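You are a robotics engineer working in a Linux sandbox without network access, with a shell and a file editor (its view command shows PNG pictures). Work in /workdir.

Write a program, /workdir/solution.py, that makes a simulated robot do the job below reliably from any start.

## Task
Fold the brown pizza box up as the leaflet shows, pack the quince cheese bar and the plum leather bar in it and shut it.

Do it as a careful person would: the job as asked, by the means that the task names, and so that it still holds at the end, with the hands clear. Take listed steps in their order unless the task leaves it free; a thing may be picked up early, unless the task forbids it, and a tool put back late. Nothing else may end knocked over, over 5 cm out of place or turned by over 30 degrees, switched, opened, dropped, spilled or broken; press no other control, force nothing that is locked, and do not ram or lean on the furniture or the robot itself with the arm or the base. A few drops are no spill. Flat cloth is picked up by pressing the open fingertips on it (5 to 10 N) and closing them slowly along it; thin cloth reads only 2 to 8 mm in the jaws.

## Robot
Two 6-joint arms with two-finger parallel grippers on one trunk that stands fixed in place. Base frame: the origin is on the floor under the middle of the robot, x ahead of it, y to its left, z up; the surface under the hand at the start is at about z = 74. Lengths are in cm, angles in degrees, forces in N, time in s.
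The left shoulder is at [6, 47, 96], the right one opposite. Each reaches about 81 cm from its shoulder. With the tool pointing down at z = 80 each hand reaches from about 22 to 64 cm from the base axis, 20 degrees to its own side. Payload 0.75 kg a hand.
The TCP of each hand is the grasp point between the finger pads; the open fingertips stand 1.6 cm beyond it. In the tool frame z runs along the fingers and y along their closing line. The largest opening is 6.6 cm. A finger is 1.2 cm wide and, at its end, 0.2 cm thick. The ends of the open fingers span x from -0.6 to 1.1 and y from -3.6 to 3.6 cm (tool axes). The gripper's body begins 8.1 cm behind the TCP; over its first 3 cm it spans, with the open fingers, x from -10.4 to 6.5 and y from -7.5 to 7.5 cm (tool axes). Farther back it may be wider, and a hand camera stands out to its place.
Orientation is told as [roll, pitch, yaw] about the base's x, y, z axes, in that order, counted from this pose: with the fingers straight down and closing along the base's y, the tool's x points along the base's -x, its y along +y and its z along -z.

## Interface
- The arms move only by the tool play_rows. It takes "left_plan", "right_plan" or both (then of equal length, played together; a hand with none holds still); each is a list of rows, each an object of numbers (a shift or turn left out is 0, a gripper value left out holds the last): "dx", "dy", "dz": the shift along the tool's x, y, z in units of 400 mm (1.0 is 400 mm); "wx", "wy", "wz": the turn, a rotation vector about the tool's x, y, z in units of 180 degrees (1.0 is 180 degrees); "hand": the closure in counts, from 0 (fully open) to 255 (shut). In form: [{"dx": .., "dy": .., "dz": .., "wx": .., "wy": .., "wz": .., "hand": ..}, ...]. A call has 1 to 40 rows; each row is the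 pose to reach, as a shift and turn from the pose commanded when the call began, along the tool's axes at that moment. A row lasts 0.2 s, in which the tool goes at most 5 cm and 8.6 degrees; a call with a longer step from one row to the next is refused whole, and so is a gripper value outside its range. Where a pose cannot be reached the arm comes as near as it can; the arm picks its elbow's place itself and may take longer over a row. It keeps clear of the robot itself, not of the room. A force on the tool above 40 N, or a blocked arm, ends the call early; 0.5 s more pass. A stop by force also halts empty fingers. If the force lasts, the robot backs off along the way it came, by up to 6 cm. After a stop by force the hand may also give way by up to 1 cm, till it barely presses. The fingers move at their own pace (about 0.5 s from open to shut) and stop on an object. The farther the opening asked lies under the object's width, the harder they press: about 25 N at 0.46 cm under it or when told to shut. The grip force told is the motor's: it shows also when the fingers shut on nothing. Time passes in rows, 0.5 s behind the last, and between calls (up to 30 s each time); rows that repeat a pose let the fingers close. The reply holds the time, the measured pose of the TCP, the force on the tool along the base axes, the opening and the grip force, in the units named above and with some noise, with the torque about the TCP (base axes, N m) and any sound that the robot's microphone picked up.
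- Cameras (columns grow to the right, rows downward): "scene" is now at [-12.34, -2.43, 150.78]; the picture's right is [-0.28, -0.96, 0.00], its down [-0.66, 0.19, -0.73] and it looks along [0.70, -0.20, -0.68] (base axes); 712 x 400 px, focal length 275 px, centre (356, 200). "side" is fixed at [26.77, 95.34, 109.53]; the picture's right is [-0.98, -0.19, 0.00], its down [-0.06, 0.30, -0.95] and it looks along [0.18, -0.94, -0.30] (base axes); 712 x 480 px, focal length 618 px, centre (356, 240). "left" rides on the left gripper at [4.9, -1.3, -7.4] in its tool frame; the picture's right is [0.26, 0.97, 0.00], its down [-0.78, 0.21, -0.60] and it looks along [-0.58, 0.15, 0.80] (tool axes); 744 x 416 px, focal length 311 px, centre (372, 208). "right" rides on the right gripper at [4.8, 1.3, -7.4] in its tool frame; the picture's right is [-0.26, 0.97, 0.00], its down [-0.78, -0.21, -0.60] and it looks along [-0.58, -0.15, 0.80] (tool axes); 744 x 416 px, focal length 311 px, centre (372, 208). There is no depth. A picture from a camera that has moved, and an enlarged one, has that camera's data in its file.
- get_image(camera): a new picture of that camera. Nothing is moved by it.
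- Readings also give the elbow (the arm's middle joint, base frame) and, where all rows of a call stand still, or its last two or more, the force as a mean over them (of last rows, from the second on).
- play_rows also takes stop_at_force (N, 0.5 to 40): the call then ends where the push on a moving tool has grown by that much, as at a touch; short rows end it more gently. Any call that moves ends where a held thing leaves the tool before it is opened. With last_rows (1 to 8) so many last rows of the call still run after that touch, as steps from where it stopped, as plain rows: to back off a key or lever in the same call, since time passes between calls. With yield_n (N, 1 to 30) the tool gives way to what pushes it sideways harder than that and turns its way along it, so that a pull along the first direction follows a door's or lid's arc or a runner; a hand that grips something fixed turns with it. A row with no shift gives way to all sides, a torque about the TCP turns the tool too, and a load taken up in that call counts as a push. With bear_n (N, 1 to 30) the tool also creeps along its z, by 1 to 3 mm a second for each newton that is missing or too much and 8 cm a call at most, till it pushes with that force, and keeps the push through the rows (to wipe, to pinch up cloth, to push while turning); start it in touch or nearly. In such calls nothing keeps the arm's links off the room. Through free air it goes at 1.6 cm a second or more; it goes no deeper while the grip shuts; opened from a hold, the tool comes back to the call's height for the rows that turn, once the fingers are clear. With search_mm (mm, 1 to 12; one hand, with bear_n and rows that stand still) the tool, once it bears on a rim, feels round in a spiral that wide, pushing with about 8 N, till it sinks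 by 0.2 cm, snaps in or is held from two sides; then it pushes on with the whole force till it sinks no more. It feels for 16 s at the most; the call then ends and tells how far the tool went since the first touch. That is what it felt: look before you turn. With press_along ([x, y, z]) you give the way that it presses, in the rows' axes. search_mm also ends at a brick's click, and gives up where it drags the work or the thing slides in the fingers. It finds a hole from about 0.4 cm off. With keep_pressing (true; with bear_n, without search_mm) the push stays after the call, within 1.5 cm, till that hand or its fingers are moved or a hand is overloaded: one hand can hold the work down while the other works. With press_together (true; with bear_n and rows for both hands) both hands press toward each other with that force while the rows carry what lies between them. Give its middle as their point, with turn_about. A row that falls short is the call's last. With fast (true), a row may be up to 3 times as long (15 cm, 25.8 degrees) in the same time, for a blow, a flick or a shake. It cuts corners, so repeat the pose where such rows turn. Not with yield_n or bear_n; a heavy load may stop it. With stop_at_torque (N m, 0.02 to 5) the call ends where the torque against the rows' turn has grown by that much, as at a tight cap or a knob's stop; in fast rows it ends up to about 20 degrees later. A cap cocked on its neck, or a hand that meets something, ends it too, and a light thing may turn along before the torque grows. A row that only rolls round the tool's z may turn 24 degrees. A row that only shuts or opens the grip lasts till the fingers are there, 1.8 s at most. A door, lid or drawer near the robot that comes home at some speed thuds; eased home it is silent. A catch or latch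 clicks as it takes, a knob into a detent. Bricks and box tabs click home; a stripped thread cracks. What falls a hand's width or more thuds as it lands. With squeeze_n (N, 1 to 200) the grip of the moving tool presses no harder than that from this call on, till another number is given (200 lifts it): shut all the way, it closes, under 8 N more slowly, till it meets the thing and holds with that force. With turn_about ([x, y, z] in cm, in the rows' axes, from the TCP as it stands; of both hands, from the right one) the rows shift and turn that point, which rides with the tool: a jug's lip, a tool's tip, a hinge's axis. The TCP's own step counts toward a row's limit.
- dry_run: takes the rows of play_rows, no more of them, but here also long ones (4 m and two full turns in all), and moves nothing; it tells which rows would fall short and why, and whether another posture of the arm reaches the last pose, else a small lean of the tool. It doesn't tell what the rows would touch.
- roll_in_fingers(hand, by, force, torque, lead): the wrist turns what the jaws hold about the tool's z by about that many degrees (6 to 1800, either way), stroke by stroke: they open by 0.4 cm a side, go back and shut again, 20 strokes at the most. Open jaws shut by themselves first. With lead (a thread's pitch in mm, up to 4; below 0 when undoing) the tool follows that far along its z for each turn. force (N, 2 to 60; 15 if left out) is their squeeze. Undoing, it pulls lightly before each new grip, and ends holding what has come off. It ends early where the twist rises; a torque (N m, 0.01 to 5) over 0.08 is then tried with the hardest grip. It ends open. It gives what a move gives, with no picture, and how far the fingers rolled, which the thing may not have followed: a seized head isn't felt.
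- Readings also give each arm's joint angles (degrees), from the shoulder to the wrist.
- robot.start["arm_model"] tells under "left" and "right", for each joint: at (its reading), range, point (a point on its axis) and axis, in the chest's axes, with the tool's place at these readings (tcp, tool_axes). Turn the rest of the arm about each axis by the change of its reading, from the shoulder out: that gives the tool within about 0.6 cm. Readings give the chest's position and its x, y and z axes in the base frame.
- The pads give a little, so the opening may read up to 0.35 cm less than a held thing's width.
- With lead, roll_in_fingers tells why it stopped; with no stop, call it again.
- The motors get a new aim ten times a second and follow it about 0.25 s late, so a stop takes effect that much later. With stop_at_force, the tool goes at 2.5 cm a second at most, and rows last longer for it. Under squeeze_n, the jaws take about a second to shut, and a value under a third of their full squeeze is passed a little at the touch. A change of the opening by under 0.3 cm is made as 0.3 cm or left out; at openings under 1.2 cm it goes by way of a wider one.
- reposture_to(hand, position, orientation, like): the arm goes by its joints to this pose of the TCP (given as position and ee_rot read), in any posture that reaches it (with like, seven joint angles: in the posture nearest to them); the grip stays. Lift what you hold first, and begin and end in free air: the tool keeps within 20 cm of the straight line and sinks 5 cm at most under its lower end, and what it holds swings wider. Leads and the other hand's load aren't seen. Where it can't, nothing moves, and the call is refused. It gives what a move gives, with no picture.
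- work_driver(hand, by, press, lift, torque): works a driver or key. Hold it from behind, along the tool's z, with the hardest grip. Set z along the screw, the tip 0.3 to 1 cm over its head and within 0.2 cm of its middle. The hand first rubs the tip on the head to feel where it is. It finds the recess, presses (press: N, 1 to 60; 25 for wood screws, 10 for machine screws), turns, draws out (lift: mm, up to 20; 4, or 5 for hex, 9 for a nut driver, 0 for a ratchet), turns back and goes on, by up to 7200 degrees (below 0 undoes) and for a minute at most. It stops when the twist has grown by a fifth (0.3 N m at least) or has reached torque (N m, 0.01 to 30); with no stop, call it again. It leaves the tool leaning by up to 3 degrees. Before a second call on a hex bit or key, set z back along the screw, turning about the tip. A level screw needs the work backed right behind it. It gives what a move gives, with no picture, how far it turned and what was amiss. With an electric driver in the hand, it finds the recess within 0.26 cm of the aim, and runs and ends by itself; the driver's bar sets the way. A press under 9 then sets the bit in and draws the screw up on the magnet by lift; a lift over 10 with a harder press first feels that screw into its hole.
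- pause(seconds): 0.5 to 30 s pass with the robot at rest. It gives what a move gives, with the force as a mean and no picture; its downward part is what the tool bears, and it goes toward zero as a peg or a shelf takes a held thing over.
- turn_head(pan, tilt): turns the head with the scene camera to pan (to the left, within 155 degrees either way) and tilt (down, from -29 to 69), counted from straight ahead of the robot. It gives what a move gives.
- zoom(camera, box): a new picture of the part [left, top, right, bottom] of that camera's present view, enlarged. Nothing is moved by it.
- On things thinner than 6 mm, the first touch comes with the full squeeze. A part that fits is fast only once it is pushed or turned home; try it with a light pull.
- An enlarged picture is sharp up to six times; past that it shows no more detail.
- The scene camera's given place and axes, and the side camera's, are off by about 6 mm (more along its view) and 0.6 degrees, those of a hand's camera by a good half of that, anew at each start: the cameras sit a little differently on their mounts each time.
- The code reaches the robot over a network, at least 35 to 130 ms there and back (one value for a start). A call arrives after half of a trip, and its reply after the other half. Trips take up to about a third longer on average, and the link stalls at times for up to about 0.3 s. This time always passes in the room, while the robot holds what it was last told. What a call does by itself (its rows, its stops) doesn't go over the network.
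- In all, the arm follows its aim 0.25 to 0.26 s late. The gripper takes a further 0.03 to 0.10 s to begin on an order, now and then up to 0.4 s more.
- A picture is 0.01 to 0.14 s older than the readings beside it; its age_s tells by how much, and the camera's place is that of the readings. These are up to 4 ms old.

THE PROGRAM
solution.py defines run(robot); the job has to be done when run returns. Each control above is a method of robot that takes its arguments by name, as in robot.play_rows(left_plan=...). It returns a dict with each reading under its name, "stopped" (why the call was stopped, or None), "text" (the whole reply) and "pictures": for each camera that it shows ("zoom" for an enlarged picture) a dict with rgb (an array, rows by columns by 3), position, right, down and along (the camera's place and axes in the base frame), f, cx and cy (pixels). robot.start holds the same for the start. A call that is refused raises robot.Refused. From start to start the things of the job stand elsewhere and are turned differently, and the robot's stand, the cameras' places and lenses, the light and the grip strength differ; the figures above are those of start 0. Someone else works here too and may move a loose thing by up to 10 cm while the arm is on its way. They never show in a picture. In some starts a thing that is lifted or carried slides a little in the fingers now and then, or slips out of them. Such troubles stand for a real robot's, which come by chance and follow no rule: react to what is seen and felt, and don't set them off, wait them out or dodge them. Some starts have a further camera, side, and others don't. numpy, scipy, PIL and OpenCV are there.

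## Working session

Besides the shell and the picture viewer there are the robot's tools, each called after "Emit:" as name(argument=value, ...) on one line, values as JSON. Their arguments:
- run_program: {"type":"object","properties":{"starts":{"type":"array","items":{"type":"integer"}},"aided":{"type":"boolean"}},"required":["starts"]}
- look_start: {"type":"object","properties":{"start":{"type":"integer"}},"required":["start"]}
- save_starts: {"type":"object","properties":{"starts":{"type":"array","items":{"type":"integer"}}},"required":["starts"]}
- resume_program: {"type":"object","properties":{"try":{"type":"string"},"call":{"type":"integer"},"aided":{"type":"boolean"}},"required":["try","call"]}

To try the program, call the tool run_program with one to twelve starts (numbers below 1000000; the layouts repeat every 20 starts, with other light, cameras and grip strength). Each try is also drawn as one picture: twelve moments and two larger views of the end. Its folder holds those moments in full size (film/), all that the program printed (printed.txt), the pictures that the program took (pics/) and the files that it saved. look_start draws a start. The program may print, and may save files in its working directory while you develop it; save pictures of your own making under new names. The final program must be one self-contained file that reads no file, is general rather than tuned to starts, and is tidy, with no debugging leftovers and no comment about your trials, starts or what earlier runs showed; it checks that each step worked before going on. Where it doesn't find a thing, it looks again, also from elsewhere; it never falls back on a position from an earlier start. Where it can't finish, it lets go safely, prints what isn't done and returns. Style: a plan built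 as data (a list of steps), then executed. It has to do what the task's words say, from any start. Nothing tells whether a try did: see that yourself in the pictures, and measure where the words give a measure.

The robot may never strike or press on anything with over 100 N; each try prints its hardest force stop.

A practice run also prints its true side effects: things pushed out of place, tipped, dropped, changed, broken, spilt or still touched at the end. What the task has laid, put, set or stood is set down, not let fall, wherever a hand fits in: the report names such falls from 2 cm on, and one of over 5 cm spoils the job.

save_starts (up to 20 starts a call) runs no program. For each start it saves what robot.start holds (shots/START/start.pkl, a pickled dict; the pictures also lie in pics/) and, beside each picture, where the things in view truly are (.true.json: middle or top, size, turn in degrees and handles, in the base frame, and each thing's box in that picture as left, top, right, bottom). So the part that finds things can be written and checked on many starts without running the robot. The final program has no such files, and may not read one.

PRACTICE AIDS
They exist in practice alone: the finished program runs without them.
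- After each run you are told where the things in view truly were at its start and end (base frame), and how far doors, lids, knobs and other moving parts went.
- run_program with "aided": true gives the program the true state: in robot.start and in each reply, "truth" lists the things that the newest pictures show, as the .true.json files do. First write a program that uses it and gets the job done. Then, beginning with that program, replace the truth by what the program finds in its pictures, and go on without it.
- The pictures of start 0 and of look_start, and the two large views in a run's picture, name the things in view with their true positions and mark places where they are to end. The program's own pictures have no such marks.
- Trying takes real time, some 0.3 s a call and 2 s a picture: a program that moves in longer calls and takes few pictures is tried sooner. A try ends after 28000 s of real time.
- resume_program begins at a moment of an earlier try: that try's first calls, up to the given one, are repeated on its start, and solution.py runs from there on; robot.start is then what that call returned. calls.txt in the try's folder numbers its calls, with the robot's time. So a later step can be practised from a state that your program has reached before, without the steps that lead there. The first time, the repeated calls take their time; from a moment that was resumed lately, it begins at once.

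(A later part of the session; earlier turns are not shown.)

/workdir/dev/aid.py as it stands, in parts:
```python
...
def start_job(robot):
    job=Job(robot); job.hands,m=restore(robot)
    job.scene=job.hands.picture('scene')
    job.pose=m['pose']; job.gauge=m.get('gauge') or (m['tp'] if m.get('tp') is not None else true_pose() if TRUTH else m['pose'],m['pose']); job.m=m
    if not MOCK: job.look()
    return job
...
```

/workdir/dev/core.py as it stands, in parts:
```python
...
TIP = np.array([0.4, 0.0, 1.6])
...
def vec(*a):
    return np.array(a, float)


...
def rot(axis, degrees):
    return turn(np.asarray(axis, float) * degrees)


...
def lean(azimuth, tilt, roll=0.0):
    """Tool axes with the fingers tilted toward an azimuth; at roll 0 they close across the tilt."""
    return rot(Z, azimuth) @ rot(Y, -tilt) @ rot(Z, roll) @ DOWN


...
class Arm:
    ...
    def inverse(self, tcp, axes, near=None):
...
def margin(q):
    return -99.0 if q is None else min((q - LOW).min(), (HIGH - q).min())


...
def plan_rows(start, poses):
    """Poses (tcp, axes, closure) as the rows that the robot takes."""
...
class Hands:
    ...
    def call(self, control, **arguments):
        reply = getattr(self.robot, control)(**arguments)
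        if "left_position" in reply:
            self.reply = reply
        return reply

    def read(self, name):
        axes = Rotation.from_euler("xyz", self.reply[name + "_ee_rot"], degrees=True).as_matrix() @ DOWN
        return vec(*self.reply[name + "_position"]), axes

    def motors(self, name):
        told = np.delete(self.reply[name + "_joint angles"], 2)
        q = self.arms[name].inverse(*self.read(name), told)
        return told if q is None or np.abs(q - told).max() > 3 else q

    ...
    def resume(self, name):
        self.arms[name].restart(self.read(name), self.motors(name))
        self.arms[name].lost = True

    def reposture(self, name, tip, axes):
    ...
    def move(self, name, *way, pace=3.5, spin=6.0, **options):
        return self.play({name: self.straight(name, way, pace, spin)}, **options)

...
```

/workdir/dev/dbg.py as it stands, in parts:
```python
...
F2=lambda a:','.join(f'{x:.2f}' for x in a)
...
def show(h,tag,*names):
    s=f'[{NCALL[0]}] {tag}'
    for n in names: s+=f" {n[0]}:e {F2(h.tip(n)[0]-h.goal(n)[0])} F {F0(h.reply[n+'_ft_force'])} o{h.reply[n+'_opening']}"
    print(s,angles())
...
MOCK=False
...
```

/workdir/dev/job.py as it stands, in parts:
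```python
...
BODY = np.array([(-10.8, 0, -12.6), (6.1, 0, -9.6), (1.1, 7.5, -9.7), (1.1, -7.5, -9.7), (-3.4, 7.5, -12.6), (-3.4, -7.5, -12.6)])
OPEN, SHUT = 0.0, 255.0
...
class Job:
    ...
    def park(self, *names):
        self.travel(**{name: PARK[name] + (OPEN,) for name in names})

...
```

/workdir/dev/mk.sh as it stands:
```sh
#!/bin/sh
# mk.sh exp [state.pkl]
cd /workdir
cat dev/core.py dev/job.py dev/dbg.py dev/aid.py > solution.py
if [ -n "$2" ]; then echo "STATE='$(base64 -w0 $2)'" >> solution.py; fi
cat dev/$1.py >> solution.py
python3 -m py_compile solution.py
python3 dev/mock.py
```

```bash
cd /workdir; cat > dev/y2.py <<'EOF'
def run(robot):
    job=start_job(robot); h=job.hands; rng=np.random.default_rng(2); out=[]
    job.park('left','right')
    # stop experiment
    name='right'; P,R=vec(38,-15,90),lean(90,10)
    h.reposture(name,P,R)
    def probe(tag):
        h.move(name,(P+vec(2,2,3),R,OPEN),(P,R,OPEN),(P,R,OPEN)); show(h,tag,name)
    probe('base'); probe('base')
    for k in range(3):
        arm=h.arms[name]; before=arm.sent
        r=h.call('play_rows',right_plan=plan_rows(arm.sent,[(arm.sent[0]+vec(0,0,0.6*i),arm.sent[1],None) for i in range(1,9)]),stop_at_force=0.5)
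        print('stop',r['stopped'],'read-sent',F2(h.read(name)[0]-before[0]))
        h.resume(name); probe('after')
    if MOCK: return
    for RR in (lean(90,0),lean(0,0),lean(90,45),lean(90,45,90),lean(90,25,-90),lean(90,25,180)):
        h.reposture('right',vec(36,-5,88),RR); h.reposture('left',vec(34,26,90),lean(-90,20))
        n=0
        while n<22:
            R=lean(-90+rng.uniform(-50,50),rng.uniform(0,50),90*rng.integers(4)+rng.uniform(-20,20))
            end=vec(36,-5,88)+rng.uniform(-1,1,3)*(6,0,3)+vec(0,-2,0); d=rot(Z,rng.uniform(-35,35))@Y
            tips=[end+d*s for s in np.arange(28,0,-0.72)]
            a=h.arms['left']; qs=[a.inverse(t-R@TIP,R) for t in tips]
            ok=[margin(q)>8 and q[4]>10 and (t+BODY@R.T)[:,0].min()>20 for q,t in zip(qs,tips)]
            if not all(ok[:28]) or abs(qs[0][5]-a.aim[5])>150: continue
            tips=tips[:(ok+[False]).index(False)]
            try: r=robot.dry_run(left_plan=plan_rows(a.sent,[(t-R@TIP,R,None) for t in tips]))
            except robot.Refused as e: print('refused',e); n+=1; continue
            out.append((h.motors('right'),tips,R,r['text'])); n+=1
    print(out[0][3][:500]); print(out[1][3][:500])
    pickle.dump(out,open('guard.pkl','wb'))
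EOF
sh dev/mk.sh y2 runs/025_start0/state_s1.pkl
```

```text
mock ok
```

Emit:
resume_program(try="025_start0", call=65, aided=true)

```text
start 0: the program ran to its end; ended at 163 s after 159 calls; force stops 0; side effects: none; picture: runs/047_start0/film.png
truly, at the start (base frame, cm): brown pizza box middle [42.2, 10.4, 74.1], turned -10.0 degrees; quince cheese bar middle [37.3, -24.0, 74.8], turned -64.0 degrees; brown pizza box inside top [42.2, 10.5, 74.3], turned -10.0 degrees; plum leather bar middle [63.2, -18.3, 74.8], turned -99.0 degrees; brown pizza box left front ear middle [29.3, 1.3, 74.1], turned to -0.0 degrees (shut 90.0, open 0.0); brown pizza box left side middle [31.3, 12.3, 74.1], turned to -0.0 degrees (shut 90.0, open 0.0); brown pizza box inner wall middle [39.0, -7.4, 74.1], turned to -0.0 degrees (shut 90.0, open 0.0); brown pizza box front wall middle [40.1, -1.0, 74.1], turned to -0.0 degrees (shut 90.0, open 0.0); brown pizza box wall top middle [39.5, -4.2, 74.1], turned to -0.0 degrees (shut 90.0, open 0.0); brown pizza box left back ear middle [33.3, 23.4, 74.1], turned to 0.0 degrees (shut 90.0, open 0.0); brown pizza box back wall middle [44.2, 21.8, 74.1], turned to -0.0 degrees (shut 90.0, open 0.0); brown pizza box right front ear middle [51.0, -2.7, 74.1], turned to -0.0 degrees (shut 90.0, open 0.0); brown pizza box right side middle [53.1, 8.4, 74.1], turned to -0.0 degrees (shut 90.0, open 0.0); brown pizza box left lid wing middle [36.5, 34.8, 74.1], turned to 0.0 degrees (shut 90.0, open 0.0); brown pizza box right back ear middle [55.0, 19.5, 74.1], turned to 0.0 degrees (shut 90.0, open 0.0)
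truly, at the end (base frame, cm): brown pizza box middle [37.2, 3.0, 74.2], turned -3.0 degrees; quince cheese bar middle [50.8, -29.0, 74.8], turned -91.0 degrees; brown pizza box inside top [37.2, 3.2, 74.3], turned -3.0 degrees; plum leather bar middle [63.2, -18.3, 74.8], turned -99.0 degrees; brown pizza box front wall middle [36.7, -8.6, 74.2], turned to -0.0 degrees (shut 90.0, open 0.0); brown pizza box wall top middle [36.6, -11.8, 74.2], turned to 0.1 degrees (shut 90.0, open 0.0); brown pizza box inner wall middle [36.4, -15.0, 74.2], turned to 0.0 degrees (shut 90.0, open 0.0); brown pizza box left front ear middle [25.7, -7.8, 74.2], turned to 0.0 degrees (shut 90.0, open 0.0); brown pizza box lid middle [38.2, 25.6, 74.1], turned to 0.0 degrees (shut 90.0, open 0.0); brown pizza box left lid wing middle [28.3, 26.4, 74.2], turned to 0.0 degrees (shut 90.0, open 0.0); brown pizza box right front ear middle [47.8, -8.7, 74.2], turned to 0.0 degrees (shut 90.0, open 0.0); brown pizza box left side middle [26.1, 3.5, 74.2], turned to 0.0 degrees (shut 90.0, open 0.0); brown pizza box lid flap middle [38.7, 36.2, 74.2], turned to 0.1 degrees (shut 90.0, open 0.0); brown pizza box back wall middle [37.7, 14.6, 74.2], turned to -0.0 degrees (shut 90.0, open 0.0); brown pizza box right side middle [48.3, 2.5, 74.2], turned to 0.0 degrees (shut 90.0, open 0.0); brown pizza box left back ear middle [26.7, 14.7, 74.2], turned to 0.0 degrees (shut 90.0, open 0.0)
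truly, parts that move: brown pizza box left front ear turns from 90 (shut) to 0 (open) degrees: -0 at the start, -0 to -0 on the way, 0 at the end; brown pizza box left side turns from 90 (shut) to 0 (open) degrees: -0 at the start, -0 to -0 on the way, 0 at the end; brown pizza box inner wall turns from 90 (shut) to 0 (open) degrees: -0 at the start, -0 to -0 on the way, 0 at the end; brown pizza box front wall turns from 90 (shut) to 0 (open) degrees: -0 at the start, -0 to -0 on the way, -0 at the end; brown pizza box wall top turns from 90 (shut) to 0 (open) degrees: -0 at the start, -0 to 0.1 on the way, 0.1 at the end; brown pizza box left back ear turns from 90 (shut) to 0 (open) degrees: 0 at the start, 0 to 0 on the way, 0 at the end; brown pizza box back wall turns from 90 (shut) to 0 (open) degrees: -0 at the start, -0 to -0 on the way, -0 at the end; brown pizza box right front ear turns from 90 (shut) to 0 (open) degrees: -0 at the start, -0 to -0 on the way, 0 at the end
[73] base r:e -0.00,-0.01,-0.06 F 11,11,-1 o6.57 |  @37.2,3.0,74.2 -3 t0
[74] base r:e 0.08,-0.03,0.21 F 12,10,-2 o6.57 |  @37.2,3.0,74.2 -3 t0
  [75] TEXT stopped in row 2 (right hand): the force on the tool changed by as much as was asked; the commanded 
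stop stopped in row 2 (right hand): the force on the tool changed by as much as was asked; the commanded pose now lies on the row's line, as far along as the tool got read-sent -0.02,-0.12,-1.09
[76] after r:e 0.03,0.06,0.54 F 12,10,-0 o6.57 |  @37.2,3.0,74.2 -3 t0
  [77] TEXT stopped in row 2 (right hand): the force on the tool changed by as much as was asked; the commanded 
stop stopped in row 2 (right hand): the force on the tool changed by as much as was asked; the commanded pose now lies on the row's line, as far along as the tool got read-sent -0.15,0.03,-0.68
[78] after r:e 0.27,-0.05,0.58 F 10,11,-0 o6.57 |  @37.2,3.0,74.2 -3 t0
  [79] TEXT stopped in row 2 (right hand): the force on the tool changed by as much as was asked; the commanded 
stop stopped in row 2 (right hand): the force on the tool changed by as much as was asked; the commanded pose now lies on the row's line, as far along as the tool got read-sent 0.09,-0.15,-0.68
[80] after r:e 0.10,0.05,0.68 F 12,10,-1 o6.57 |  @37.2,3.0,74.2 -3 t0
left hand would fall short: row 36, 37, 38 (row 36: the arm would meet the other arm; short by 0.7 cm and 0.0 degrees; no clear posture reaches the last pose from here)
every row is in reach
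```

```bash
cd /workdir; ls dev runs | head -100
```

```text
dev:
aid.py
an1.py
an2.py
an3.py
an4.py
an5.py
an6.py
an7.py
an8.py
core.py
dbg.py
draw.py
e1.py
e2.py
e3.py
e4.py
e5.py
ev.py
job.py
kin.py
lay.py
lib0.py
mk.sh
mock.py
mont.py
rect.py
vis0.py
x1.py
x2.py
x3.py
x4.py
x5.py
x6.py
x7.py
y1.py
y2.py
y3.py

runs:
002_start0
003_start0
004_start7
005_start7
006_start7
007_start7
008_start13
009_start4
009_start5
010_start10
010_start16
011_start0
012_start0
013_start0
014_start0
015_start0
016_start0
017_start0
018_start0
019_start0
020_start0
021_start0
022_start0
023_start0
024_start0
025_start0
026_start0
027_start0
028_start0
029_start0
030_start0
031_start0
032_start0
033_start0
034_start0
035_start0
036_start0
037_start0
038_start0
039_start0
040_start0
041_start0
042_start0
043_start0
044_start0
045_start0
046_start0
047_start0
```

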